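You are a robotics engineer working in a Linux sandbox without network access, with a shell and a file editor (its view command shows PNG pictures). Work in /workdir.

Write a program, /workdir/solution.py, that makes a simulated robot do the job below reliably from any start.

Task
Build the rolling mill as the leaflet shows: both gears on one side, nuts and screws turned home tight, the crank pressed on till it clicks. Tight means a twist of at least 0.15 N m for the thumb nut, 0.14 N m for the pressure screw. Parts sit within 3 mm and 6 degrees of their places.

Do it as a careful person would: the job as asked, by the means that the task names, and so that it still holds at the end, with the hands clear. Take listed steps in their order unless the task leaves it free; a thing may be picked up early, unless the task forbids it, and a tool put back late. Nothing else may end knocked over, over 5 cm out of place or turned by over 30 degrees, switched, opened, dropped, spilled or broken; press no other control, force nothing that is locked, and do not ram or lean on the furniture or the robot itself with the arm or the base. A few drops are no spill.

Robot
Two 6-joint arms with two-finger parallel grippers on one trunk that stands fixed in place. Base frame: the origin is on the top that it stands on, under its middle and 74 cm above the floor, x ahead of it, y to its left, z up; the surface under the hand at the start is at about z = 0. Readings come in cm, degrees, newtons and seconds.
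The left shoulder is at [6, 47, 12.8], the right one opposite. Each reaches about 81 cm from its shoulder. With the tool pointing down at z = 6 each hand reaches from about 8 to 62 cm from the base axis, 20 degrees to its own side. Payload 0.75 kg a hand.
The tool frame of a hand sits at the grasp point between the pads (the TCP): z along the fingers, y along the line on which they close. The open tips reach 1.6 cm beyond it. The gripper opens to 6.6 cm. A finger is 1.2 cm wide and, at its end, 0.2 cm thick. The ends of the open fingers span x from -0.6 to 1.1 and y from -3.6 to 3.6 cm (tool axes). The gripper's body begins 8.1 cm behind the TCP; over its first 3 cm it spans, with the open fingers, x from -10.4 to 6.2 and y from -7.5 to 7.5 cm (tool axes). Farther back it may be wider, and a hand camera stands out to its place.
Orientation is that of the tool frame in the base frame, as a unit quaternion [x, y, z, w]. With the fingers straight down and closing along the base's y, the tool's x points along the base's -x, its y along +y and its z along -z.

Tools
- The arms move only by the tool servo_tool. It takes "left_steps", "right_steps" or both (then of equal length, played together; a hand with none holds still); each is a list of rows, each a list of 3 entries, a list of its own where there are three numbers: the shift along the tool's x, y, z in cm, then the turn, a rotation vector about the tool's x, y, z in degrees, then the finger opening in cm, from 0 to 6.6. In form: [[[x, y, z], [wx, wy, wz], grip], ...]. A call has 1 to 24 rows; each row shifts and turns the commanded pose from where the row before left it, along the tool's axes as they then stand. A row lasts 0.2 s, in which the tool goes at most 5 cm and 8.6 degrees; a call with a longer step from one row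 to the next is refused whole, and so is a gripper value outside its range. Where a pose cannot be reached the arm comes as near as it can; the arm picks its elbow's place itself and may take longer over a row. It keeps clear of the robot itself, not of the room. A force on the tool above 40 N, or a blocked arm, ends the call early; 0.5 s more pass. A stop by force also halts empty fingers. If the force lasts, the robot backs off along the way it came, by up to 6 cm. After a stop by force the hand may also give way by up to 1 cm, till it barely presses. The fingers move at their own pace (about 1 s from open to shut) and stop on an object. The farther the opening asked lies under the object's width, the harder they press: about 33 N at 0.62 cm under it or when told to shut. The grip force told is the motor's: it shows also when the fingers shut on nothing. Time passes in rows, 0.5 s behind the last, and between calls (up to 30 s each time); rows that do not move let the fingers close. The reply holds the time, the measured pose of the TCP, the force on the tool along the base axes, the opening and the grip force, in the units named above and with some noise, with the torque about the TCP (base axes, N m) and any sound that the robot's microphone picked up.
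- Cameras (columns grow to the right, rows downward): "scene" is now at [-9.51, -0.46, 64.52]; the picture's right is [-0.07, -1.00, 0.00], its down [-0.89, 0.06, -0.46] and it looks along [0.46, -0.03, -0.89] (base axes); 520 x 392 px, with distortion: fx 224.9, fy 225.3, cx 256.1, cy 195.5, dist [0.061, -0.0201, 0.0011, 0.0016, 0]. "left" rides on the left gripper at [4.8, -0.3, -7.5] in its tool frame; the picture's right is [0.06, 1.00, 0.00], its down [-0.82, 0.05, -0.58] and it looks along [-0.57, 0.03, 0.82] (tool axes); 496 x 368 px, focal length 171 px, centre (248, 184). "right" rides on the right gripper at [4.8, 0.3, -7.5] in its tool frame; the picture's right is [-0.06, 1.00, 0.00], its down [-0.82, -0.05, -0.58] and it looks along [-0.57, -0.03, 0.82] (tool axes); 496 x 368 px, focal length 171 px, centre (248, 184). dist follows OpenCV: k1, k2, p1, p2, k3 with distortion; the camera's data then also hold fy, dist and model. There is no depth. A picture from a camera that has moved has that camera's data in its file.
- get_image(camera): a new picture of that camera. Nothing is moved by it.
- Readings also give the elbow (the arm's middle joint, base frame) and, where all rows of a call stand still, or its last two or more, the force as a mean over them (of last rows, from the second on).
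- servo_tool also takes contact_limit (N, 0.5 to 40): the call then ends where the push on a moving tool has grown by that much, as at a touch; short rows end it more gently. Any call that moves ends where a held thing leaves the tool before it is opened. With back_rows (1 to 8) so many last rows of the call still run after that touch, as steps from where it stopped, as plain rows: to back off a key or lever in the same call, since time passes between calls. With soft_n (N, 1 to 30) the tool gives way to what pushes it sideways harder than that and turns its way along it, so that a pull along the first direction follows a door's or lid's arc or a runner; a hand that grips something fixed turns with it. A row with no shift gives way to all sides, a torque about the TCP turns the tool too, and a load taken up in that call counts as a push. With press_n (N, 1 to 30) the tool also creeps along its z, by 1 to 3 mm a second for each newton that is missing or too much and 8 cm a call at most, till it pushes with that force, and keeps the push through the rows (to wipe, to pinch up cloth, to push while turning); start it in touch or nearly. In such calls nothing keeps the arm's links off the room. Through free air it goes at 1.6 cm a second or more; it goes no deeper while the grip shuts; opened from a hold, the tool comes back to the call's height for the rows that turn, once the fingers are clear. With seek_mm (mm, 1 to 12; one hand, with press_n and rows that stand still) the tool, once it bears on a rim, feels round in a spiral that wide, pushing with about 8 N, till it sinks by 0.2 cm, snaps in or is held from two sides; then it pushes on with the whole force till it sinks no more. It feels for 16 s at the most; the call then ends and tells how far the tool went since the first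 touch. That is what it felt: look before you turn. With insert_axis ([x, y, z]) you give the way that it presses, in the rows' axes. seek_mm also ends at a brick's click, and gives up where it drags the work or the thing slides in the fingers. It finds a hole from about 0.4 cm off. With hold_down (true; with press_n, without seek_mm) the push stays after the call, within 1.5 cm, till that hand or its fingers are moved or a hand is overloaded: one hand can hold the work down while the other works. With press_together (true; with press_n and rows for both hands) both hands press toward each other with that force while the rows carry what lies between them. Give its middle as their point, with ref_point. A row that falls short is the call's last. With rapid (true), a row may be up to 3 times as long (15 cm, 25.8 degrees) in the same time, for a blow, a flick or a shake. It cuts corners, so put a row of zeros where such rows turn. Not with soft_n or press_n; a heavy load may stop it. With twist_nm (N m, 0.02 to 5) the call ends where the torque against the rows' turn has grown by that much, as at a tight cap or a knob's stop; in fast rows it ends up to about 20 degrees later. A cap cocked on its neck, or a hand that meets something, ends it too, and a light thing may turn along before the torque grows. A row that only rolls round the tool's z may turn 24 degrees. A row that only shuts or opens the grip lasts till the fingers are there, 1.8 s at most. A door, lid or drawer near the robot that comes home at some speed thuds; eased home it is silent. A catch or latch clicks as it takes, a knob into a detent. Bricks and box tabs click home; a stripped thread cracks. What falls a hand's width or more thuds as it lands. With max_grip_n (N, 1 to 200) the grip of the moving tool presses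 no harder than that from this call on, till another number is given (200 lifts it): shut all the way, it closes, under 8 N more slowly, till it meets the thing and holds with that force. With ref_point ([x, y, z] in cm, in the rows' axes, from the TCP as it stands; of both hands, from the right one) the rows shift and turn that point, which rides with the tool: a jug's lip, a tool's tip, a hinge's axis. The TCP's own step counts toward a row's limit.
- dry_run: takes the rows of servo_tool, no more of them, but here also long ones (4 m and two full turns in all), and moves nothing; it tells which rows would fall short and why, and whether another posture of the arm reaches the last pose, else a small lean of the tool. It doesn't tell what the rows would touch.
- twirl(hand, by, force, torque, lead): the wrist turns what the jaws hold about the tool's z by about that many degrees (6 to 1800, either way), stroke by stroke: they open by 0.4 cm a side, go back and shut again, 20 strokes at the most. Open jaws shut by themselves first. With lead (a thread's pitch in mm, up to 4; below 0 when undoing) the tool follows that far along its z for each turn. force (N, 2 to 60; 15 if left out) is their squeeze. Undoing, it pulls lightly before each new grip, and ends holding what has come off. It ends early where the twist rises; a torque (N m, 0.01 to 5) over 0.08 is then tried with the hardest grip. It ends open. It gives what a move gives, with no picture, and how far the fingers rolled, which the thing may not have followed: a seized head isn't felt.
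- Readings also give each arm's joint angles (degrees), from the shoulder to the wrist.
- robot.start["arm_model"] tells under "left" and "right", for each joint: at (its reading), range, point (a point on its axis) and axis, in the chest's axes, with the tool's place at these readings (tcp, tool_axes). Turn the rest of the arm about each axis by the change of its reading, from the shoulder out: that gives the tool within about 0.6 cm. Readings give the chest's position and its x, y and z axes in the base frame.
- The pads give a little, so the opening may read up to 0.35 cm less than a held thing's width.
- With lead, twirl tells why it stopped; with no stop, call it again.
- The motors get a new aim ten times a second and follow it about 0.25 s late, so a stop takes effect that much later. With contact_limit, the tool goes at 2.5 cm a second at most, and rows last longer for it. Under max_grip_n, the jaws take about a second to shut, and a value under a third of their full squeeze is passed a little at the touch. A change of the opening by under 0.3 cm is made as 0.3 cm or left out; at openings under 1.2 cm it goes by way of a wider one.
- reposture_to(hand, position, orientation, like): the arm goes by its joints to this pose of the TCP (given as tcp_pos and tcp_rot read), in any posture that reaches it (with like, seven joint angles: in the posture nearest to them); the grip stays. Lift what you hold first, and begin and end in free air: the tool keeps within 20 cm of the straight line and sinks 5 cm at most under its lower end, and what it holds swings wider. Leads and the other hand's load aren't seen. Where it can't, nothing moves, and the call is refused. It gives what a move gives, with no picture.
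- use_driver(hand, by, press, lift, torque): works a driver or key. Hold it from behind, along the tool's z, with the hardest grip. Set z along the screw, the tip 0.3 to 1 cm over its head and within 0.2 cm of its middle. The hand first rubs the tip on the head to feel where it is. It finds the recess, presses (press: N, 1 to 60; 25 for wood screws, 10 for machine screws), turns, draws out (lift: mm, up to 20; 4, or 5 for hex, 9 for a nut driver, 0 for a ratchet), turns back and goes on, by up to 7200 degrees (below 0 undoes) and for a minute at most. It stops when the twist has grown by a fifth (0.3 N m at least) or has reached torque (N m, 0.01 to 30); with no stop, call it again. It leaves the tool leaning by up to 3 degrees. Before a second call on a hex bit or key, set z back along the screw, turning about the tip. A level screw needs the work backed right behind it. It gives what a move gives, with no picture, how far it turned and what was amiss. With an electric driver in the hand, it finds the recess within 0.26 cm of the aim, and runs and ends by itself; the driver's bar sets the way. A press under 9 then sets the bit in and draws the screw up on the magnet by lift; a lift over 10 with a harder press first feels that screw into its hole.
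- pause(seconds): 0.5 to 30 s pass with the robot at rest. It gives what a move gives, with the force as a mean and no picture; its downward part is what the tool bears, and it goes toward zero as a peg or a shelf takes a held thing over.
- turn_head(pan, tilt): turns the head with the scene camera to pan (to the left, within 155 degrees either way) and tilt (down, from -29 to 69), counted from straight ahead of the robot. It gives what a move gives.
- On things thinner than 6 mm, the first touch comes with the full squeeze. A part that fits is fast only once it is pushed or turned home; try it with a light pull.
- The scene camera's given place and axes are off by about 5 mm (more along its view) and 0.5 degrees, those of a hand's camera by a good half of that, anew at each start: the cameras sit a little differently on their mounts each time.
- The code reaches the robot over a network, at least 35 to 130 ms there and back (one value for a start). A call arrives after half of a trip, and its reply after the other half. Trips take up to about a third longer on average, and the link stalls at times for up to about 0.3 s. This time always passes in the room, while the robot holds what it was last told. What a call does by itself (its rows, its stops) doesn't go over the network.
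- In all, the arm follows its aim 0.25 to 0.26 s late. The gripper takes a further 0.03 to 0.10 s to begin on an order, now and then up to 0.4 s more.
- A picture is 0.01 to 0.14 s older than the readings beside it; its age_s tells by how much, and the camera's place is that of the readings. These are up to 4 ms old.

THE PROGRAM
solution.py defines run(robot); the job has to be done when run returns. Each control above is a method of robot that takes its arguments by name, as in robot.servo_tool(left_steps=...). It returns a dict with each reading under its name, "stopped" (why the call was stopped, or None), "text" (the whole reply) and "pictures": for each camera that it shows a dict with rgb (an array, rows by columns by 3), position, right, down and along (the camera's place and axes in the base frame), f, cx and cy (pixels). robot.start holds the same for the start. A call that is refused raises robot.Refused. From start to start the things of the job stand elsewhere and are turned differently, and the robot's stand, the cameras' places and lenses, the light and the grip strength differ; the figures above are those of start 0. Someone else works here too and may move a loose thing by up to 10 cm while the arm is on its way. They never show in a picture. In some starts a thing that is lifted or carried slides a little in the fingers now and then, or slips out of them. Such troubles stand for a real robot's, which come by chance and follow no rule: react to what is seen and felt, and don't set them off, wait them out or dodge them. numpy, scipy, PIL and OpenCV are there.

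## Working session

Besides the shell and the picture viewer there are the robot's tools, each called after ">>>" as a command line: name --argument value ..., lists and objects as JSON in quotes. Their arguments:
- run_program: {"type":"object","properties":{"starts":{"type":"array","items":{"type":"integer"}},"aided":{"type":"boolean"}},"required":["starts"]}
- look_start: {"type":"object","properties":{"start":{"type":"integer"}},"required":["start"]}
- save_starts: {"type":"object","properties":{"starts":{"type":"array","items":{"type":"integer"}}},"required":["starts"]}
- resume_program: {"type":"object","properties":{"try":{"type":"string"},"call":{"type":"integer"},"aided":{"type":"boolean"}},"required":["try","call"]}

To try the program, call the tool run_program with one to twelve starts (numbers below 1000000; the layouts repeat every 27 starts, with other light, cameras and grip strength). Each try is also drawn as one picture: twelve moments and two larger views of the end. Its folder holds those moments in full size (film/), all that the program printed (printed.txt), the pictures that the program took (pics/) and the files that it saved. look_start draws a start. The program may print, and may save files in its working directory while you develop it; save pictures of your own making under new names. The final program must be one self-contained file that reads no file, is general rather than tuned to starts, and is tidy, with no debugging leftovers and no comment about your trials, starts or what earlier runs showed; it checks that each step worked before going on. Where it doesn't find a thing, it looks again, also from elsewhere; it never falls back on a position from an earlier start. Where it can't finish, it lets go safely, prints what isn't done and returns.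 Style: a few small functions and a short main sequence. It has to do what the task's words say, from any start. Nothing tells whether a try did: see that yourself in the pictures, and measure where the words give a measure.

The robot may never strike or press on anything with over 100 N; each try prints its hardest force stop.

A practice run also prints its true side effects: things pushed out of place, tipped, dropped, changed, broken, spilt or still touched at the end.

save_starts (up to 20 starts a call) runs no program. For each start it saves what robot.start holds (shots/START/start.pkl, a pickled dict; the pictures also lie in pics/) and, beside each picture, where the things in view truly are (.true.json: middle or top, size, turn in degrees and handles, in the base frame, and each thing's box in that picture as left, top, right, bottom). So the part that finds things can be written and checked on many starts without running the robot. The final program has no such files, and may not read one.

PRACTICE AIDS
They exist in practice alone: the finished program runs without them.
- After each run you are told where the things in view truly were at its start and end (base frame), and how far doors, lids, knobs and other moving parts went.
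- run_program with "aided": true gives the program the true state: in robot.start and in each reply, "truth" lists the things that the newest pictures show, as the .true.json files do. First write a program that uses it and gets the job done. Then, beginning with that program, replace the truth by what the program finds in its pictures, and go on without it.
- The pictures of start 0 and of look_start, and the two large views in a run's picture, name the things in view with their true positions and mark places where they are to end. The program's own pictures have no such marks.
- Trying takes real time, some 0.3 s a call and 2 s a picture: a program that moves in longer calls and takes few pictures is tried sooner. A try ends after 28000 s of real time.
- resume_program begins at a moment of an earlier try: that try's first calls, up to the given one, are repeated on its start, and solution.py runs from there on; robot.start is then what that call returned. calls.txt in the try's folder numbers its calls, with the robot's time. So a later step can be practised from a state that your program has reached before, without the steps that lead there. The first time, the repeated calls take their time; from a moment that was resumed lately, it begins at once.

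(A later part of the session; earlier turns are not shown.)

```bash
cd /workdir; cat src/f_plan.py src/g_bench.py
```

```text
# ---------------------------------------------------------------- planning

class Room:
    """Tells how far something is from a set of things."""

    def __init__(self, things):
        self.things = [(thing.shape, inv(thing.T), thing.centre) for thing in things]
        self.skin = np.vstack([move(thing.T, thing.shape.skin) for thing in things])

    def distance(self, points, enough=2.):
        for shape, back, centre in self.things:
            near = points[((points - centre) ** 2).sum(1) < (shape.radius + enough) ** 2]
            if len(near):
                enough = min(enough, -shape.depth(move(back, near)).max())
        return enough

    def gap(self, shape, T):
        skin = move(inv(T), self.skin)
        skin = skin[((skin > shape.corners.min(0) - 2) & (skin < shape.corners.max(0) + 2)).all(1)]
        return self.distance(move(T, shape.skin), -shape.depth(skin).max(initial=-2))

    def arm_gap(self, arm, q, opening, load=None):
        """For the hand, what it holds and the forearm. An arm that cannot stand so has none."""
        if not arm.within_reach(q):
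            return -9
        tool = arm.tool_at(q, arm.errors)
        forearm = self.distance(np.linspace(move(tool, -HAND * Z), arm.elbow(q), 8), 6) - 4
        return min(forearm, self.gap(hand(round(opening, 1)), tool), self.gap(load.shape, tool @ load.T) if load else 2)


PINCHES = {  # where the pads meet a part, the axis along which they close and its width there
    'bearing': [((1.25, 0, 2.85), Y, 2.7), ((0, 0, .55), Y, 2.7), ((0, 0, 1.9), X, 3.11), ((0, 1.1, 2.4), X, 3.8)],
    'block': [((0, 0, 1.95), Y, 2.7), ((0, 0, 1.75), X, 3.11)],
    'drive roller': [((0, .3, 0), X, 3.4)],
    'top roller': [((0, .3, 0), X, 3.4)],
    'bridge': [((0, 0, 1.1), X, 2.72)],
    'nut': [((0, 0, 1.05), Y, 2.2), ((0, 0, 1.65), Y, 2.2)],
    'screw': [((0, 0, 5.3), Y, 2.9), ((1.1, 0, 5.35), Z, 1.25), ((0, 0, 3), Y, .6), ((0, 0, 1.2), Y, .6)],
    'crank': [((2.3, 0, 1.485), Z, .71), ((6, 0, 3.5), X, 2.34)],
}
Grip = namedtuple('Grip', 'G width cost')  # G: the tool's pose in the part's axes
Hold = namedtuple('Hold', 'cost T opening')  # T: the part's pose, of those that are alike


@lru_cache(None)
def grips(kind):
    part = Room([Thing(kind, pose())])
    ways = []
    for rank, (point, closing, width) in enumerate(PINCHES[kind]):
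        for lean, flip in product(spins(Y, 10), spins(Z, 180)):
            G = axes(point, np.roll(closing, 1), closing) @ lean @ flip @ pose(-PAD)
            in_view = move(inv(G), SHAPES[kind].centre)[0].clip(-1, 1)
            ways.append(Grip(G, width, .7 * rank + .2 * (1 - in_view)))
    return [grip for grip in ways if part.gap(hand(round(grip.width + .3, 1)), grip.G) > 0]


class Site:
    """Where a part lies or goes, `out` being its way out of there, and how it can be held there."""

    def __init__(self, kind, T, out, room, spares=(.8,)):
        self.kind, self.T, self.out, self.room, self.spares, self.holds = kind, T, out, room, spares, {}
        self.poses = T @ np.array(LOOKS[kind].alike)
        G, costs = np.array([grip.G for grip in grips(kind)]), np.array([grip.cost for grip in grips(kind)])
        lean = np.degrees(np.arccos(np.clip(-G[:, :3, 2] @ self.poses[:, 2, :3].T, -1, 1)))
        slope = G[:, :3, 1] @ self.poses[:, 2, :3].T
        self.costs = np.where(lean < 66, (lean / 35) ** 2 + 8 * slope ** 2 + costs[:, None], np.inf)

    def clearance(self, arm, tool, opening):
        least = 2
        for T in [tool @ shift(z=-d) for d in (0, 6, 1.5, 3.5)] + [pose(self.out * k / 3) @ tool for k in (1, 2, 3)]:
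            q = arm.joints_for(T)
            least = min(least, self.room.arm_gap(arm, q, opening)) if arm.within_reach(q, SLACK) else 0
            if least < .05:
                break
        return least

    def hold(self, arm, k):
        """The best way for this arm to hold the part here in its grip number k."""
        if (arm, k) not in self.holds:
            grip, best, ways = grips(self.kind)[k], Hold(np.inf, None, 0), []
            for T, cost in zip(self.poses[self.costs[k] < 9], self.costs[k][self.costs[k] < 9]):
                q = arm.joints_for(pose(self.out) @ T @ grip.G)
                if arm.within_reach(q, SLACK):
                    strain = 3 * np.exp((SLACK - np.minimum(q - LOWEST, HIGHEST - q)) / .12).sum() + (q[5] / 6) ** 2
                    ways.append(Hold(cost + strain, T, 0))
            for way in sorted(ways, key=lambda w: w.cost):
                for n, spare in enumerate(self.spares):
                    if way.cost + .3 * n < best.cost - .1:
                        gap = self.clearance(arm, way.T @ grip.G, grip.width + spare)
                        cost = way.cost + .3 * n + 5 * max(.35 - gap, 0) if gap >= .05 else np.inf
                        best = min(best, Hold(cost, way.T, grip.width + spare), key=lambda h: h.cost)
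            self.holds[arm, k] = best
        return self.holds[arm, k]


Carry = namedtuple('Carry', 'cost arm grip start end', defaults=[None] * 4)


def plan_carry(arms, first, second, limit):
    """The best arm and grip that fit both sites, if any cost less than the limit."""
    best, ahead = Carry(limit), second.costs.min(1)
    bounds = first.costs.min(1) + ahead
    for k, arm in product(np.argsort(bounds), arms):
        if bounds[k] < best.cost and first.hold(arm, k).cost + ahead[k] < best.cost:
            cost = first.hold(arm, k).cost + second.hold(arm, k).cost
            if cost < best.cost:
                best = Carry(cost, arm, grips(first.kind)[k], first.hold(arm, k), second.hold(arm, k))
    return best


def resting_places(kind, room, near):
    """Poses on free spots of the table, the upright ones and those near a point first."""
    ring = rod([0, 2, 2 + SHAPES[kind].radius], [3, 3, 3], sides=10)
    spots = [p for p in lattice((21, 36, 0), 1.5) + [24, 0, 0] if room.distance(ring + p, 3) > 2.4]
    spots = sorted(spots, key=lambda p: norm(p - near))[:80]
    for up in [up for up in LOOKS[kind].ups if up[2] >= 0 and not (kind == 'screw' and up[2])]:
        rest = raised(up) @ pose(-SHAPES[kind].centre)
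        rest[2, 3] -= move(rest, SHAPES[kind].corners)[:, 2].min()
        yield from (pose(spots[k // 2]) @ turn(z=k * 137.5) @ rest for k in range(2 * len(spots)))


def plan_stopover(arms, source, goal, limit):
    """The best carry to a place on the table from where the part can go on to its goal, or at least lies more upright."""
    best, patience = Carry(limit), np.inf
    for T in resting_places(source.kind, source.room, goal.T[:3, 3]):
        site, patience = Site(source.kind, T, 3 * Z, source.room, (1.4,)), patience - 1
        onward = plan_carry(arms, goal, site, min(best.cost, 20))
        there = plan_carry(arms, source, site, best.cost - onward.cost)
        if there.arm and (onward.arm or T[2, 2] > source.T[2, 2] + .3):
            best = there._replace(cost=there.cost + onward.cost)
            patience = min(patience, 20) if onward.arm else patience
        if patience == 0:
            break
    return best


def plan_way(arm, room, goal, opening, load):
    """Tool poses that lead the arm to the goal clear of everything: over the top, if need be after random side steps."""
    start = arm.tool_at(arm.goal, arm.errors)
    ends = [(T[:3, 3], room.arm_gap(arm, arm.joints_for(T, q), opening, load)) for T, q in ((start, arm.goal), (goal, np.zeros(6)))]

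    def clear(first, *poses):
        path = arm.path(arm.joints_for(first), poses, 1.2)
        for q in RNG.permutation(path):
            p = arm.tool_at(q, arm.errors)[:3, 3]
            if room.arm_gap(arm, q, opening, load) < min([1.3] + [max(g, -1) - .15 + norm(p - at) / 8 for at, g in ends]):
                return False
        return True

    trees = [[start]], [[goal]]
    for _ in range(25 if ends[1][1] > -.3 else 0):
        there, back = trees[0][-1], trees[1][-1]
        for z in np.arange(min(there[-1][2, 3], back[-1][2, 3]), 36, 3):
            top = [shift(z=z - T[2, 3]) @ T for T in (there[-1], back[-1]) if z > T[2, 3] + 1]
            if clear(there[-1], *top, back[-1]):
                return there[1:] + top + back[::-1]
        for ways in trees:
            for way in [ways[k] for k in RNG.integers(len(ways), size=30)]:
                via = pose(RNG.normal(2 * Z + 3 * unit(arm.shoulder - way[-1][:3, 3]), 3)) @ way[-1] @ turn(*RNG.normal(0, 8, 3))
                if clear(way[-1], via):
                    ways.append(way + [via])
                    break
    raise Trouble(f'the {arm.side} arm has no clear way')


# ---------------------------------------------------------------- the bench

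Step = namedtuple('Step', 'kind place out rest')  # in the frame's axes: the way out of the place; let go at that share of it
STEPS = [
    Step('bearing', shift(0, -4.4, 7), 8.6 * Z, .5), Step('bearing', shift(0, 4.4, 7), 8.6 * Z, .5),
    Step('drive roller', shift(0, 0, 8.7), 3.3 * Z, .2),
    Step('bearing', shift(0, -4.4, 10.4), 5.2 * Z, .1), Step('bearing', shift(0, 4.4, 10.4), 5.2 * Z, .1),
    Step('top roller', shift(0, 0, 12.1), 3.3 * Z, .2),
    Step('block', shift(0, -4.4, 12.8), 1.8 * Z, .2), Step('block', shift(0, 4.4, 12.8), 1.8 * Z, .2),
    Step('bridge', shift(0, 0, 15.6), 2.2 * Z, 0),
    Step('nut', shift(2.6, -4.4, 17), .8 * Z, .5), Step('nut', shift(-2.6, 4.4, 17), .8 * Z, .5),
    Step('screw', shift(0, -4.4, 15), 2.4 * Z, 2), Step('screw', shift(0, 4.4, 15), 2.4 * Z, 2),
    Step('crank', shift(0, -6.2, 8.7) @ turn(x=90), -1.5 * Y, .3),
]
SURVEY_VIEWS = [(9, 6, 0), (9, -6, 0), (0, -6, 0), (0, 6, 0), (-9, 2, 0), (-10, -6, 0), (-7, -6, 90), (-5, 4, 70),
                (0, 0, -170), (5, 5, -90), (5, -6, -90)]
FRAME_VIEWS = [(4.5, 22, 17, 100, 0), (0, 17, 13, 90, 10), (0, 14, 22, 60, 10), (0, 4.4, 22.5, 0, 0),
               (0, 4.4, 22, 90, 0), (0, 4.4, 22, 160, 0)]


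class Bench:
    """The arms and what is known of the table: the big things, the loose parts and the steps that are done."""

    def __init__(self, robot):
        self.robot, self.arms = robot, [Arm(robot, 'left'), Arm(robot, 'right')]
        self.fixtures = {kind: Thing(kind, pose()) for kind in ('table', 'robot')}
        self.loose, self.done = [], []

    @property
    def frame(self):
        return self.fixtures['frame']

    def built(self):
        return [Thing(step.kind, self.frame.T @ step.place) for step in self.done]

    def things(self):
        return [*self.fixtures.values(), *self.built(), *self.loose]

    def room(self, arm=None, without=None):
        hands = [Thing('hand', other.tool, shape=hand(round(other.opening, 1))) for other in self.arms
                 if arm and other is not arm]
        return Room([thing for thing in self.things() if thing is not without] + hands)

    def arm_near(self, point):
        return min(self.arms, key=lambda arm: norm(arm.shoulder - point))

    # Getting about.

    def travel(self, arm, goal):
        for _ in range(3):
            way = plan_way(arm, self.room(arm), goal, max(arm.opening, arm.grip), arm.load)
            if all(arm.go(T, step=2 if arm.load else 3) for T in way):
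                return arm.check_load()
            arm.check_load()
        raise Trouble(f'something stops the {arm.side} arm')

    def park(self, arm):
        place = down(27, arm.sign * 32, 24, -arm.sign * 40)
        if norm(arm.tool[:3, 3] - place[:3, 3]) > 4:
            self.travel(arm, place)

    def take_turn(self, arm):
        for other in self.arms:
            if other is not arm and abs(other.tool[1, 3]) < 30:
                self.park(other)

    def views(self, arm, poses):
        """Pictures from those of the tool poses that the arm can get to."""
        self.take_turn(arm)
        for T in poses:
            if self.room(arm).arm_gap(arm, arm.joints_for(T), arm.grip) > 1:
                self.travel(arm, T)
                yield arm.look()

    # Looking.

    def overview(self):
        """Finds the big things with the scene camera, whose place the robot's own base plates tell."""
        picture = Picture(self.robot.get_image(camera='scene')['pictures']['scene'])
        base = fit([picture], SHAPES['robot'], pose(), (.5, .5, .5, .008, .008, .008), (5, 4, 3, 2, 1.5, 1, 1), pivot=pose())
        picture.T = inv(base.T) @ picture.T
        picture.read_colours(picture.wood_tone())
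        self.fixtures.update({kind: find_fixture(kind, picture) for kind in FIXTURES})

    def calibrate(self, arm):
        """Learns where the hand truly is from pictures of the frame."""
        arm.find_mount()
        frame, x, y = self.frame, *self.frame.T[:2, 3]
        for picture in self.views(arm, [down(x + dx, y + arm.sign * dy, z, -arm.sign * heading, lean)
                                        for dx, dy, z, heading, lean in FRAME_VIEWS]):
            seen = refind(frame, [picture], [3 / (1 + len(arm.sightings))] * 3)
            if seen.match > .45:
                arm.calibrate(picture.q, frame.T @ inv(seen.T) @ picture.T, frame.centre)
        if len(arm.sightings) < 3:
            raise Trouble(f'the {arm.side} hand does not find the frame')

    def missing(self, kind):
        wanted = [step.kind for step in STEPS[len(self.done):]].count(kind)
        return wanted - [thing.kind for thing in self.loose].count(kind)

    def survey(self, points):
        """Looks round these points, forgets the parts that are gone and finds those that are missing."""
        pictures = []
        for point in points:
            arm = self.arm_near(point)
            arm.grip = OPEN
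            pictures += self.views(arm, [down(point[0] + x, point[1] - arm.sign * y, 12, -arm.sign * heading)
                                         for x, y, heading in SURVEY_VIEWS])
        self.loose = [thing for thing in self.loose if not is_gone(thing, pictures)]
        for kind in LOOKS:
            if 'roller' in kind and self.missing('drive roller') and self.missing('top roller'):
                self.loose += name_rollers(find('top roller', 2, pictures, self.things()), pictures)
            elif self.missing(kind):
                self.loose += find(kind, self.missing(kind), pictures, self.things())

    def search(self, kind, last_seen):
        """Looks farther and farther from where something was lost till no such part is missing."""
        boards = [thing.centre for name, thing in self.fixtures.items() if 'board' in name]
        elsewhere = [np.array([x, y, 0]) for x in (31, 12) for y in (-26, -8, 8, 26)]
        for point in [last_seen] + sorted(boards + elsewhere, key=lambda p: norm(p - last_seen)):
            if self.missing(kind):
                self.survey([point])

    def examine(self, arm, thing):
        """Measures a loose part anew from close by. Gives the pictures."""
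        x, y, z = thing.centre + Z * (5.5 + thing.shape.radius)
        poses = [down(x, y, z + up, -arm.sign * heading, lean) for up, lean in ((0, 0), (2, 25))
                 for heading in (0, 90, -90, 170, 45, -45, 135, -135)]
        arm.grip = OPEN
        pictures = list(islice(self.views(arm, poses), 3))
        seen = identify(thing.kind, pictures, move(thing.T, LOOKS[thing.kind].mark), thing.T)
        if seen.score < .25:
            self.loose.remove(thing)
            raise Trouble(f'the {thing.kind} is not where it was')
        thing.T, thing.score = seen.T, seen.score
        return pictures
```

```bash
cd /workdir; cat src/h_skills.py src/dev.py exp/h.py exp/e10.py exp/e11.py exp/e12.py
```

```text
# ---------------------------------------------------------------- handling parts

def pick(bench, carry, thing, pictures):
    """Takes a loose part, after a last look at it from just before the fingers."""
    arm, grip, alike = carry.arm, carry.grip, inv(thing.T) @ carry.start.T
    bench.take_turn(arm)
    arm.grip = min(carry.start.opening, OPEN)
    bench.travel(arm, carry.start.T @ grip.G @ shift(z=-5))
    picture = arm.look()
    thing.T = fit([picture] * 3 + pictures, thing.shape, thing.T, (.2, .2, .1, 1e-4, 1e-4, .02), (3, 2, 1.5, 1)).T
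    bench.loose.remove(thing)
    if contrast([picture], thing.shape, thing.T) < .2:
        raise Trouble(f'the {thing.kind} is not where it was')
    tool = thing.T @ alike @ grip.G
    arm.go(tool @ shift(z=-3), step=1.5)
    arm.go(tool @ shift(z=-1.5), step=1)
    arm.go(tool, step=.7)
    G = inv(arm.tool) @ thing.T @ alike
    arm.set_grip(0, max_grip_n=200)
    arm.load, arm.width = Thing(thing.kind, squared(G, grip)), grip.width
    arm.go(shift(z=1.5) @ tool, step=.6, free=False)
    arm.go(shift(z=4) @ tool, step=1)
    arm.check_load()
    measure_load(arm, arm.look())


def squared(G, grip):
    """The pose G of a part in the hand, after the pads have centred and squared it."""
    d = untwist(pose(-PAD) @ G @ grip.G @ pose(PAD)) * [1, 0, 1, 0, 1, 0]
    return pose(PAD) @ twist(d) @ pose(-PAD) @ inv(grip.G)


def measure_load(arm, picture):
    """Finds how the part lies in the fingers. It counts as slid or turned between the pads only on clear evidence."""
    load, pads = arm.load, picture.tool @ pose(PAD)
    T = picture.tool @ load.T
    same = fit([picture], load.shape, T, (.1, .1, .05, 1e-4, 1e-4, 1e-4), (3, 2, 1.5, 1), pivot=pads)
    slides = [pads @ shift(x, 0, z) @ turn(y=a) @ inv(pads) @ T for x, z, a in RNG.normal(0, (.3, .4, 7), (24, 3))]
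    slid = max((fit([picture], load.shape, S, (.4, .1, .4, 1e-4, .1, 1e-4), (6, 4, 3, 2, 1.5, 1), pivot=pads)
                for S in slides), key=lambda f: f.match + f.evidence)
    load.T = inv(picture.tool) @ (slid if slid.match + slid.evidence > same.match + same.evidence + .2 else same).T


def let_go(bench, arm, spare=.8):
    tool = arm.tool
    arm.set_grip(arm.width + spare)
    arm.load = None
    arm.go(tool @ shift(z=-2), step=.7, free=False)
    arm.go(tool @ shift(z=-5), step=1.5)


def put_down(bench, arm, T):
    bench.travel(arm, shift(z=3) @ T @ inv(arm.load.T))
    measure_load(arm, arm.look())
    thing, tool = Thing(arm.load.kind, T), T @ inv(arm.load.T)
    arm.go(shift(z=1.2) @ tool, step=1)
    arm.go(shift(z=-.2) @ tool, step=.4, free=False)
    arm.check_load()
    bench.loose.append(thing)
    let_go(bench, arm, 1.4)
    return thing


def choose(bench, step, parts):
    """The part to take, its carry and whether that goes straight to its place or to a stopover."""
    goal = goal_site(bench, step)
    sources = [Site(part.kind, part.T, 3 * Z, bench.room(without=part), (1.4, .7)) for part in parts]
    direct = [plan_carry(bench.arms, source, goal, 50) for source in sources]
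    best = np.argmin([carry.cost for carry in direct])
    for k in np.argsort([norm(part.centre - goal.T[:3, 3]) - 20 * part.T[2, 2] for part in parts]):
        carry = plan_stopover(bench.arms, sources[k], goal, direct[best].cost - 1.5) if direct[best].cost > 2.5 else Carry(0)
        if carry.arm:
            return parts[k], carry, False
        if direct[best].arm:
            return parts[best], direct[best], True
    raise Trouble(f'no hand can get at a {step.kind}')


def goal_site(bench, step):
    way = bench.frame.T[:3, :3] @ unit(step.out)
    return Site(step.kind, pose(way * step.rest) @ bench.frame.T @ step.place,
                way * (norm(step.out) - step.rest + 2), bench.room())


def fetch(bench, step):
    """Gets a part into a hand that can take it to its place. Gives the carry."""
    part, carry, direct = choose(bench, step, [thing for thing in bench.loose if thing.kind == step.kind])
    for _ in range(4):
        pictures = bench.examine(carry.arm, part)
        part, carry, direct = choose(bench, step, [part])
        pick(bench, carry, part, pictures)
        if direct:
            return carry
        part = put_down(bench, carry.arm, carry.end.T)
        part, carry, direct = choose(bench, step, [part])
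    raise Trouble(f'the {step.kind} does not come to lie right')


def sight(bench, arm):
    """Where the frame stands as this hand sees it, and how the part lies in the fingers, from one picture."""
    picture, frame = arm.look(), bench.frame
    others = bench.built()
    if arm.load:
        measure_load(arm, picture)
        others.append(Thing(arm.load.kind, picture.tool @ arm.load.T))
    same = fit([picture], frame.shape, frame.T, (.15, .15, .05, .003, .003, .01), others=others, pivot=frame.T @ shift(z=15))
    moved = refind(frame, [picture], (1, 1, 0), spread=LEVEL, others=others)
    if moved.match > max(same.match + .2, .55) and moved.evidence > same.evidence:
        frame.T, same = moved.T, moved
    if same.match < .4:
        raise Trouble('the frame is not where it was')
    return same.T


def insert(bench, step, carry):
    """Leads the held part into its place. Where it lands on a rim, it is lifted and aimed anew."""
    arm, entry, frame = carry.arm, norm(step.out), bench.frame.T
    place = step.place @ inv(goal_site(bench, step).T) @ carry.end.T
    miss = np.zeros(3)

    def tool(height):
        return frame @ pose(unit(step.out) * height + miss) @ place @ inv(arm.load.T)

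    def height():
        return ((inv(frame) @ arm.tool @ arm.load.T)[:3, 3] - place[:3, 3]) @ unit(step.out)

    room, above = bench.room(), [tool(entry + h) for h in range(2, 7)]
    bench.travel(arm, max(above, key=lambda T: min(1, room.arm_gap(arm, arm.joints_for(T), arm.width, arm.load))))
    for attempt in range(10):
        arm.go(tool(entry + 1), step=1)
        arm.check_load()
        frame = sight(bench, arm)
        arm.aim_at(tool(entry + .25), -frame[:3, :3] @ unit(step.out))
        for depth in (.15, .8):
            arm.go(tool(entry - depth), step=.4, free=False)
        if entry - height() > min(.35, (entry - step.rest) / 2):
            break
        arm.go(tool(entry + .5), step=1, free=False)
        miss = np.cross(unit(step.out), RNG.normal(0, min(.02 * attempt, .08), 3))
    else:
        raise Trouble(f'the {step.kind} does not go in')
    for h in np.arange(step.rest - .1, entry - .8, 2)[::-1]:
        arm.go(tool(h), step=.7, free=False, contact_limit=20)
        if height() > h + .6:
            raise Trouble(f'the {step.kind} sticks')
    arm.check_load()
    let_go(bench, arm)

# ================================================================ development helpers
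import pickle, time, os
np.set_printoptions(suppress=True, linewidth=200, precision=2)
def show(T):
    d=untwist(T); return np.r_[d[:3],np.degrees(d[3:])].round(2)
def draw(pic,items=(),scale=3,crop=None,gamma=0.7,others=()):
    im=(255*(pic.rgb[:,:,::-1]/255.)**gamma).astype(np.uint8); im=cv2.resize(im,None,fx=scale,fy=scale,interpolation=cv2.INTER_CUBIC); U=[]
    for i,(shape,T) in enumerate(items):
        shape=SHAPES[shape] if isinstance(shape,str) else shape
        _,uv,n,rim=pic.outline(shape,T,others); U.append(uv)
        for u in uv: cv2.circle(im,tuple(np.round(((u+.5)*scale-.5)*16).astype(int)),10,[(0,0,255),(0,255,0),(255,0,255),(255,255,0)][i%4],-1,cv2.LINE_AA,4)
    if crop is True:
        U=U[0]; lo,hi=(U.min(0),U.max(0)) if len(U) else (np.zeros(2),np.ones(2)*50)
        crop=np.r_[lo-20,hi+20].clip(0)
    if crop is not None:
        c=(np.array(crop)*scale).astype(int); im=im[c[1]:c[3],c[0]:c[2]]
    return cv2.rotate(im,cv2.ROTATE_180) if not pic.dist.any() else im
def tile(ims,out,cols=4,size=400,tall=None):
    R=[]; tall=tall or size
    for im in ims:
        s=min(size/im.shape[1],tall/im.shape[0]); x=cv2.resize(im,None,fx=s,fy=s,interpolation=cv2.INTER_AREA)[:tall,:size]; t=np.zeros((tall,size,3),np.uint8); t[:x.shape[0],:x.shape[1]]=x; R.append(t)
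    while len(R)%cols: R.append(np.zeros((tall,size,3),np.uint8))
    cv2.imwrite(out,np.vstack([np.hstack(R[i:i+cols]) for i in range(0,len(R),cols)]))
def save_arms(name,*arms,**extra):
    pickle.dump(([{k:v for k,v in a.__dict__.items() if k not in('robot','reply')} for a in arms],extra),open(name,'wb'))
def load_arms(name,robot):
    states,extra=pickle.load(open(name,'rb')); arms=[]
    for s in states:
        a=Arm.__new__(Arm); a.__dict__.update(s); a.robot=robot; arms.append(a)
    return arms,extra
class Counter:
    def __init__(s,robot): s.r=robot; s.n=0; s.start=robot.start; s.Refused=robot.Refused; s.truth=robot.start.get('truth')
    def __getattr__(s,name):
        f=getattr(s.r,name)
        def g(**k):
            s.n+=1; r=f(**k)
            if r.get('truth'): s.truth=r['truth']
            return r
        return g
def said(r):
    return ' | '.join(l for l in r['text'].split('\n') if not l.startswith(('left_','right_','chest','head pan','t:')) and 'joints allow' not in l)[:600]
F0=shift(17.5,2,0)
def save_bench(name,b,**extra):
    th=lambda t:t and (t.kind,t.T,t.score)
    arms=[{k:(th(v) if k=='load' else v) for k,v in a.__dict__.items() if k not in('robot','reply')} for a in b.arms]
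    rest={k:v for k,v in b.__dict__.items() if k not in('robot','arms','fixtures','loose','done')}
    pickle.dump(dict(arms=arms,fixtures=[th(t) for t in b.fixtures.values()],loose=[th(t) for t in b.loose],done=len(b.done),rest=rest,extra=extra),open(name,'wb'))
def load_bench(name,robot=None):
    s=pickle.load(open(name,'rb')); b=Bench.__new__(Bench); b.robot=robot; b.arms=[]
    for d in s['arms']:
        a=Arm.__new__(Arm); a.__dict__.update(d); a.robot=robot; a.load=a.load and Thing(*a.load); b.arms.append(a)
        if robot: a.note(robot.start)
    b.fixtures={t[0]:Thing(*t) for t in s['fixtures']}; b.loose=[Thing(*t) for t in s['loose']]; b.done=STEPS[:s['done']]; b.__dict__.update(s['rest']); b.extra=s['extra']
    return b
# ---- harness: logging wrappers
LOG=[]; STATE={}
def now(): return f"[{STATE['robot'].n} t{STATE['robot'].t:.0f} cpu{time.process_time():.0f}]"
class Spy(Counter):
    t=0
    def __getattr__(s,name):
        f=getattr(s.r,name)
        def g(**k):
            s.n+=1; r=f(**k); s.t=r.get('t',s.t)
            if r.get('truth'): s.truth=r['truth']
            x=said(r) if name!='get_image' else ''
            if r.get('stopped') or any(w in x for w in('sound','heard','short','click','thud','crack')): print('   !',now(),name,r.get('stopped'),x[:330])
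            return r
        return g
def wrap(owner,name,before=None,after=None):
    f=owner[name] if isinstance(owner,dict) else getattr(owner,name)
    def g(*a,**k):
        if before: before(*a,**k)
        try: r=f(*a,**k)
        except Trouble as e: print('   TROUBLE in',name,now(),e); raise
        if after: after(r,*a,**k)
        return r
    if isinstance(owner,dict): owner[name]=g
    else: setattr(owner,name,g)
G_=globals()
NAMES={'bearing':'bronze bearing','block':'pressure block','bridge':'mill bridge','nut':'thumb nut','screw':'pressure screw','crank':'mill crank','frame':'mill frame'}
def true_near(c,kind):
    L=STATE['robot'].truth or []; L=L['things'] if isinstance(L,dict) else L
    return min((t for t in L if t['name']==NAMES.get(kind,kind)),key=lambda t:norm(t['centre']-c),default=None)
def lean_(T): return angle(T[:3,2],-Z)
def note(items,tag): LOG[-1].setdefault('items',[]).extend([(k,np.array(T)) for k,T in items]); LOG[-1]['tag']=tag
def logpic(p,a):
    LOG.append(dict(n=STATE['robot'].n,side=a.side,jpg=cv2.imencode('.jpg',p.rgb,[1,97,cv2.IMWRITE_JPEG_SAMPLING_FACTOR,cv2.IMWRITE_JPEG_SAMPLING_FACTOR_444])[1],T=p.T,tool=p.tool,q=p.q,f=p.f,c=p.c,opening=a.opening,wood=a.wood,mount=a.mount,tag='',truth=STATE['robot'].truth,step=len(STATE['bench'].done) if 'bench' in STATE else -1))
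wrap(Arm,'look',after=logpic)
wrap(Arm,'aim_at',after=lambda r,a,T,*x:print('   aimed',now(),a.offset(T)))
wrap(Bench,'overview',after=lambda r,b:print('overview',now(),*[f'{k} {show(t.T)[[0,1,5]]} {t.score:.2f}' for k,t in b.fixtures.items() if k in FIXTURES]))
wrap(Bench,'calibrate',after=lambda r,b,a:print('calibrated',now(),a.side,len(a.sightings),np.degrees(a.errors[:6]).round(1),a.errors[6:9]))
wrap(Bench,'survey',after=lambda r,b,p:print('survey',now(),*[f'{t.kind[:3]}{t.centre.round(1)}{t.score:.2f}' for t in b.loose]))
def _ex(r,b,a,t): print('  examined',now(),a.side,t.kind,t.centre,'up',t.T[2,:3],round(t.score,2),len(r)); note([(t.kind,t.T)],'examine')
wrap(Bench,'examine',after=_ex)
def _pk(b,c,t,p): print('  pick',now(),c.arm.side,t.kind,'lean %.0f>%.0f cost %.1f'%(lean_(c.start.T@c.grip.G),lean_(c.end.T@c.grip.G),c.cost),'to',c.end.T[:3,3])
wrap(G_,'pick',before=_pk,after=lambda r,b,c,t,p:print('   picked',now(),c.arm.opening,'vs plan',show(c.grip.G@c.arm.load.T)))
def _ml0(a,p): STATE['G']=a.load.T.copy()
def _ml1(r,a,p):
    d=show(inv(STATE['G'])@a.load.T); note([(a.load.kind,p.tool@a.load.T)],'load')
    T=p.tool@a.load.T; t=true_near(move(T,a.load.shape.centre),a.load.kind)
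    print('   load',now(),'moved',d,'est',move(T,a.load.shape.centre),'tilt %.1f'%angle(T[:3,2],Z),*(['TRUE',t['centre'],t['tilt'],t['yaw']] if t else []))
wrap(G_,'measure_load',_ml0,_ml1)
def _sg(r,b,a):
    if not a.load and STATE.get('quiet'): return
    print('   sight',now(),'top',show(inv(F0@shift(z=15))@r@shift(z=15)),*(['FRAME MOVED',show(b.frame.T)] if r is b.frame.T else [])); note([('frame',r)],'sight'); STATE['F']=r
wrap(G_,'sight',after=_sg)
wrap(G_,'let_go',before=lambda b,a,*x:print('   let go',now(),a.load and show(inv(STATE.get('F',b.frame.T))@a.tool@a.load.T),a.reply[a.side+'_force']))
def start(robot,resume=None):
    robot=STATE['robot']=Spy(robot)
    if resume:
        b=load_bench('/workdir/runs/'+resume,robot); robot.n=b.extra['n']
    else: b=Bench(robot)
    STATE['bench']=b; return b
def checkpoint(b,name=None):
    n=STATE['robot'].n; save_bench(f'c{n}.pkl',b,n=n); print('== checkpoint',name or len(b.done),now(),flush=True)
def finish(): pickle.dump(LOG,open('log.pkl','wb'))
def run(robot):
    b=start(robot)
    try:
        b.overview()
        for a in b.arms: b.park(a)
        b.overview()
        for a in b.arms: b.calibrate(a)
        b.survey([t.centre for k,t in b.fixtures.items() if 'board' in k])
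        checkpoint(b)
        for step in STEPS[:9]:
            insert(b,step,fetch(b,step)); b.done.append(step); checkpoint(b)
    finally: finish()
def tq(a): return round(float(np.array(a.reply[a.side+'_moment'])@a.forward(a.q)[:3,2]),3)
def run(robot):
    b=start(robot,'023_start2/c473.pkl')
    try:
        for step in STEPS[len(b.done):10]:
            insert(b,step,fetch(b,step)); b.done.append(step); checkpoint(b)
    finally: finish(); checkpoint(b,'end')
def tq(a): return round(float(np.array(a.reply[a.side+'_moment'])@a.forward(a.q)[:3,2]),3)
def twirl_test(b,step,width,up,n,slow):
    place=b.frame.T@step.place; a=b.arm_near(place[:3,3]); part=b.built()[-1]; part.T=shift(z=step.rest)@place; b.done.pop()
    a.grip=width+1.6; b.take_turn(a); x,y,z=part.T[:3,3]; stops=0
    b.travel(a,down(x,y,z+up+3,-a.sign*60))
    for k in range(n):
        a.roll(-165-np.degrees(a.goal[5]))
        F=sight(b,a); p=a.look(); f=fit([p],part.shape,part.T,(.1,.1,.3,1e-4,1e-4,1e-4),(5,3,2,1.5,1)); note([(part.kind,f.T)],'part')
        rel=inv(F@step.place)@f.T; part.T=F@shift(z=rel[2,3])@step.place; t=true_near(part.centre,part.kind)
        P=axes(move(part.T,Z*up) if step.kind=='screw' else move(F@step.place,Z*2.35),-Z,a.tool[:3,1]); e=a.offset(P)
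        if norm(e[:2])>.15 or abs(e[2])>.3: print('   off',e); a.aim_at(P,-Z,.07)
        a.set_grip(0,max_grip_n=200); q0=a.q[5]; t0=tq(a)
        if stops:
            for i in range(8):
                a.roll(1); print('  ',np.degrees(a.q[5]-q0).round(1),'lag',np.degrees(a.aim-a.q)[5].round(2),tq(a),end=';')
                if tq(a)<-.45: break
            ok=False
        else: ok=a.roll(330,rate=24,twist_nm=.15) if rel[2,3]>slow else a.roll(140,rate=6,twist_nm=.2)
        print(k,now(),'h',rel[:3,3],'m%.2f'%f.match,t and t['centre'],'turned',np.degrees(a.q[5]-q0).round(1),'tq',t0,tq(a),'pos',(a.tool-P)[:3,3],a.opening,a.reply[a.side+'_grip_force'],a.reply[a.side+'_force'],'F',show(inv(F0)@F)[[0,1,5]])
        a.set_grip(width+1.6); stops+=not ok
        if stops==2: break
    print(show(inv(F0)@sight(b,a))); a.go(shift(z=4)@P)
    b.done.append(step); return a
def run(robot):
    STATE['quiet']=1
    b=start(robot,'024_start2/c543.pkl')
    try:
        a=twirl_test(b,STEPS[9],2.2,2.05,14,.2); checkpoint(b,'seat')
        step=STEPS[11]; b.done.append(STEPS[10])
        insert(b,step,fetch(b,step)); b.done.append(step); checkpoint(b)
        a=twirl_test(b,step,2.9,6.2,4,.2)
    finally: finish(); checkpoint(b,'end')
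```

```bash
cd /workdir; ls runs | tail -20; ls runs/027_start2 | head -30; cat vw.py; cat t28.py
```

```text
015_start20
015_start21
015_start22
015_start23
015_start24
015_start25
015_start26
016_start2
017_start2
018_start0
018_start2
019_start2
020_start2
021_start2
022_start2
023_start2
024_start2
025_start2
026_start2
027_start2
c618.pkl
c735.pkl
calls.txt
film
film.png
log.pkl
pics
printed.txt
solution.py
from lib import *
import sys
def pics(run):
    L=pickle.load(open(f'/workdir/runs/{run}/log.pkl','rb')); P=[]
    for e in L:
        p=Picture(dict(right=X,down=Y,along=Z,position=[0,0,0],rgb=cv2.imdecode(e['jpg'],1),f=e['f'][0],cx=e['c'][0]+.5,cy=e['c'][1]+.5))
        p.__dict__.update({k:e[k] for k in('T','tool','q','n','side','tag','step','wood','opening','mount')}); p.truth=e.get('truth'); p.items=e.get('items',[])
        cov=p.silhouette(fingers(e['opening']),p.T@inv(e['mount'])); cov[310:]=1
        p.free=cv2.erode(1-cov,np.ones((5,5),np.uint8),borderValue=0); P.append(p)
    return P
def colours(P):
    for p in P: p.read_colours(p.wood)
    return P
if __name__=='__main__':
    P=pics(sys.argv[1]); a,b=map(int,sys.argv[2:4]); mode=sys.argv[4] if len(sys.argv)>4 else 'crop'
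    P=[p for p in P if a<=p.n<=b and (p.items or mode!='crop')][:12]; ims=[]
    for p in P:
        im=draw(p,p.items,4 if mode=='crop' else 2,True if mode=='crop' else None).copy(); s=im.shape[1]/400; cv2.putText(im,f'{p.n} {p.side} {p.tag}',(5,int(20*s)),0,.6*s,(255,255,255),max(1,int(s))); ims.append(im)
    tile(ims,'/workdir/v/a.png',min(4 if mode=='crop' else 3,len(ims)),*((380,) if mode=='crop' else (496,368))); print([p.n for p in P])
# kinematic dry run of the whole pipeline
from t25 import *
import lib, traceback
DIST=[0]
def follow(a,path,free=True,**o):
    a.q=a.goal=a.aim=path[-1]; DIST[0]+=len(path)*.2+.6; return True
Arm.follow=follow
def set_grip(a,o,**k): a.grip=float(np.clip(o,0,6.6)); a.opening=a.grip if o else W[0]
W=[0]; Arm.set_grip=set_grip; Arm.look=lambda a:None; Arm.check_load=lambda a:None
lib.measure_load=lambda a,p:setattr(a,'opening',a.width); lib.sight=lambda b,a:None; lib.contrast=lambda *a:1; lib.fit=lambda P,s,T,*a,**k:Fit(T,1,1)
lib.identify=lambda kind,P,spot,T:Thing(kind,T,1)
_pick=lib.pick
def pick_(b,c,t,p):
    LINE.append(f'{c.arm.side[0].upper()}{lean(c.start.T@c.grip.G):.0f}>{lean(c.end.T@c.grip.G):.0f}:{c.cost:.1f}'+(f'v{len(p)}' if len(p)<3 else '')); c.arm.opening=c.start.opening; _pick(b,c,t,p)
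lib.pick=pick_
if __name__=='__main__':
  for n in eval(sys.argv[1]):
    b=bench_for(n); LINE=[]; DIST[0]=0
    for st in STEPS[:int(sys.argv[2]) if len(sys.argv)>2 else 99]:
        t1=time.time(); LINE.append('|'+st.kind[:2])
        try: lib.insert(b,st,lib.fetch(b,st))
        except Trouble as e:
            fr=traceback.extract_tb(e.__traceback__); LINE.append(f'FAIL({e}; '+'>'.join(f'{f.name}' for f in fr[1:])+')'); save_bench(f'v/fail{n}_{len(b.done)}.pkl',b)
            for a in b.arms: a.load=None; a.q=a.goal=a.joints_for(down(27,a.sign*32,24,-a.sign*40))
            if b.missing(st.kind)==0: b.loose.remove(next(t for t in b.loose if t.kind==st.kind))
        b.done.append(st)
        if time.time()-t1>8: LINE.append(f'[{time.time()-t1:.0f}s]')
    print(n,*LINE,int(DIST[0]),flush=True)
```

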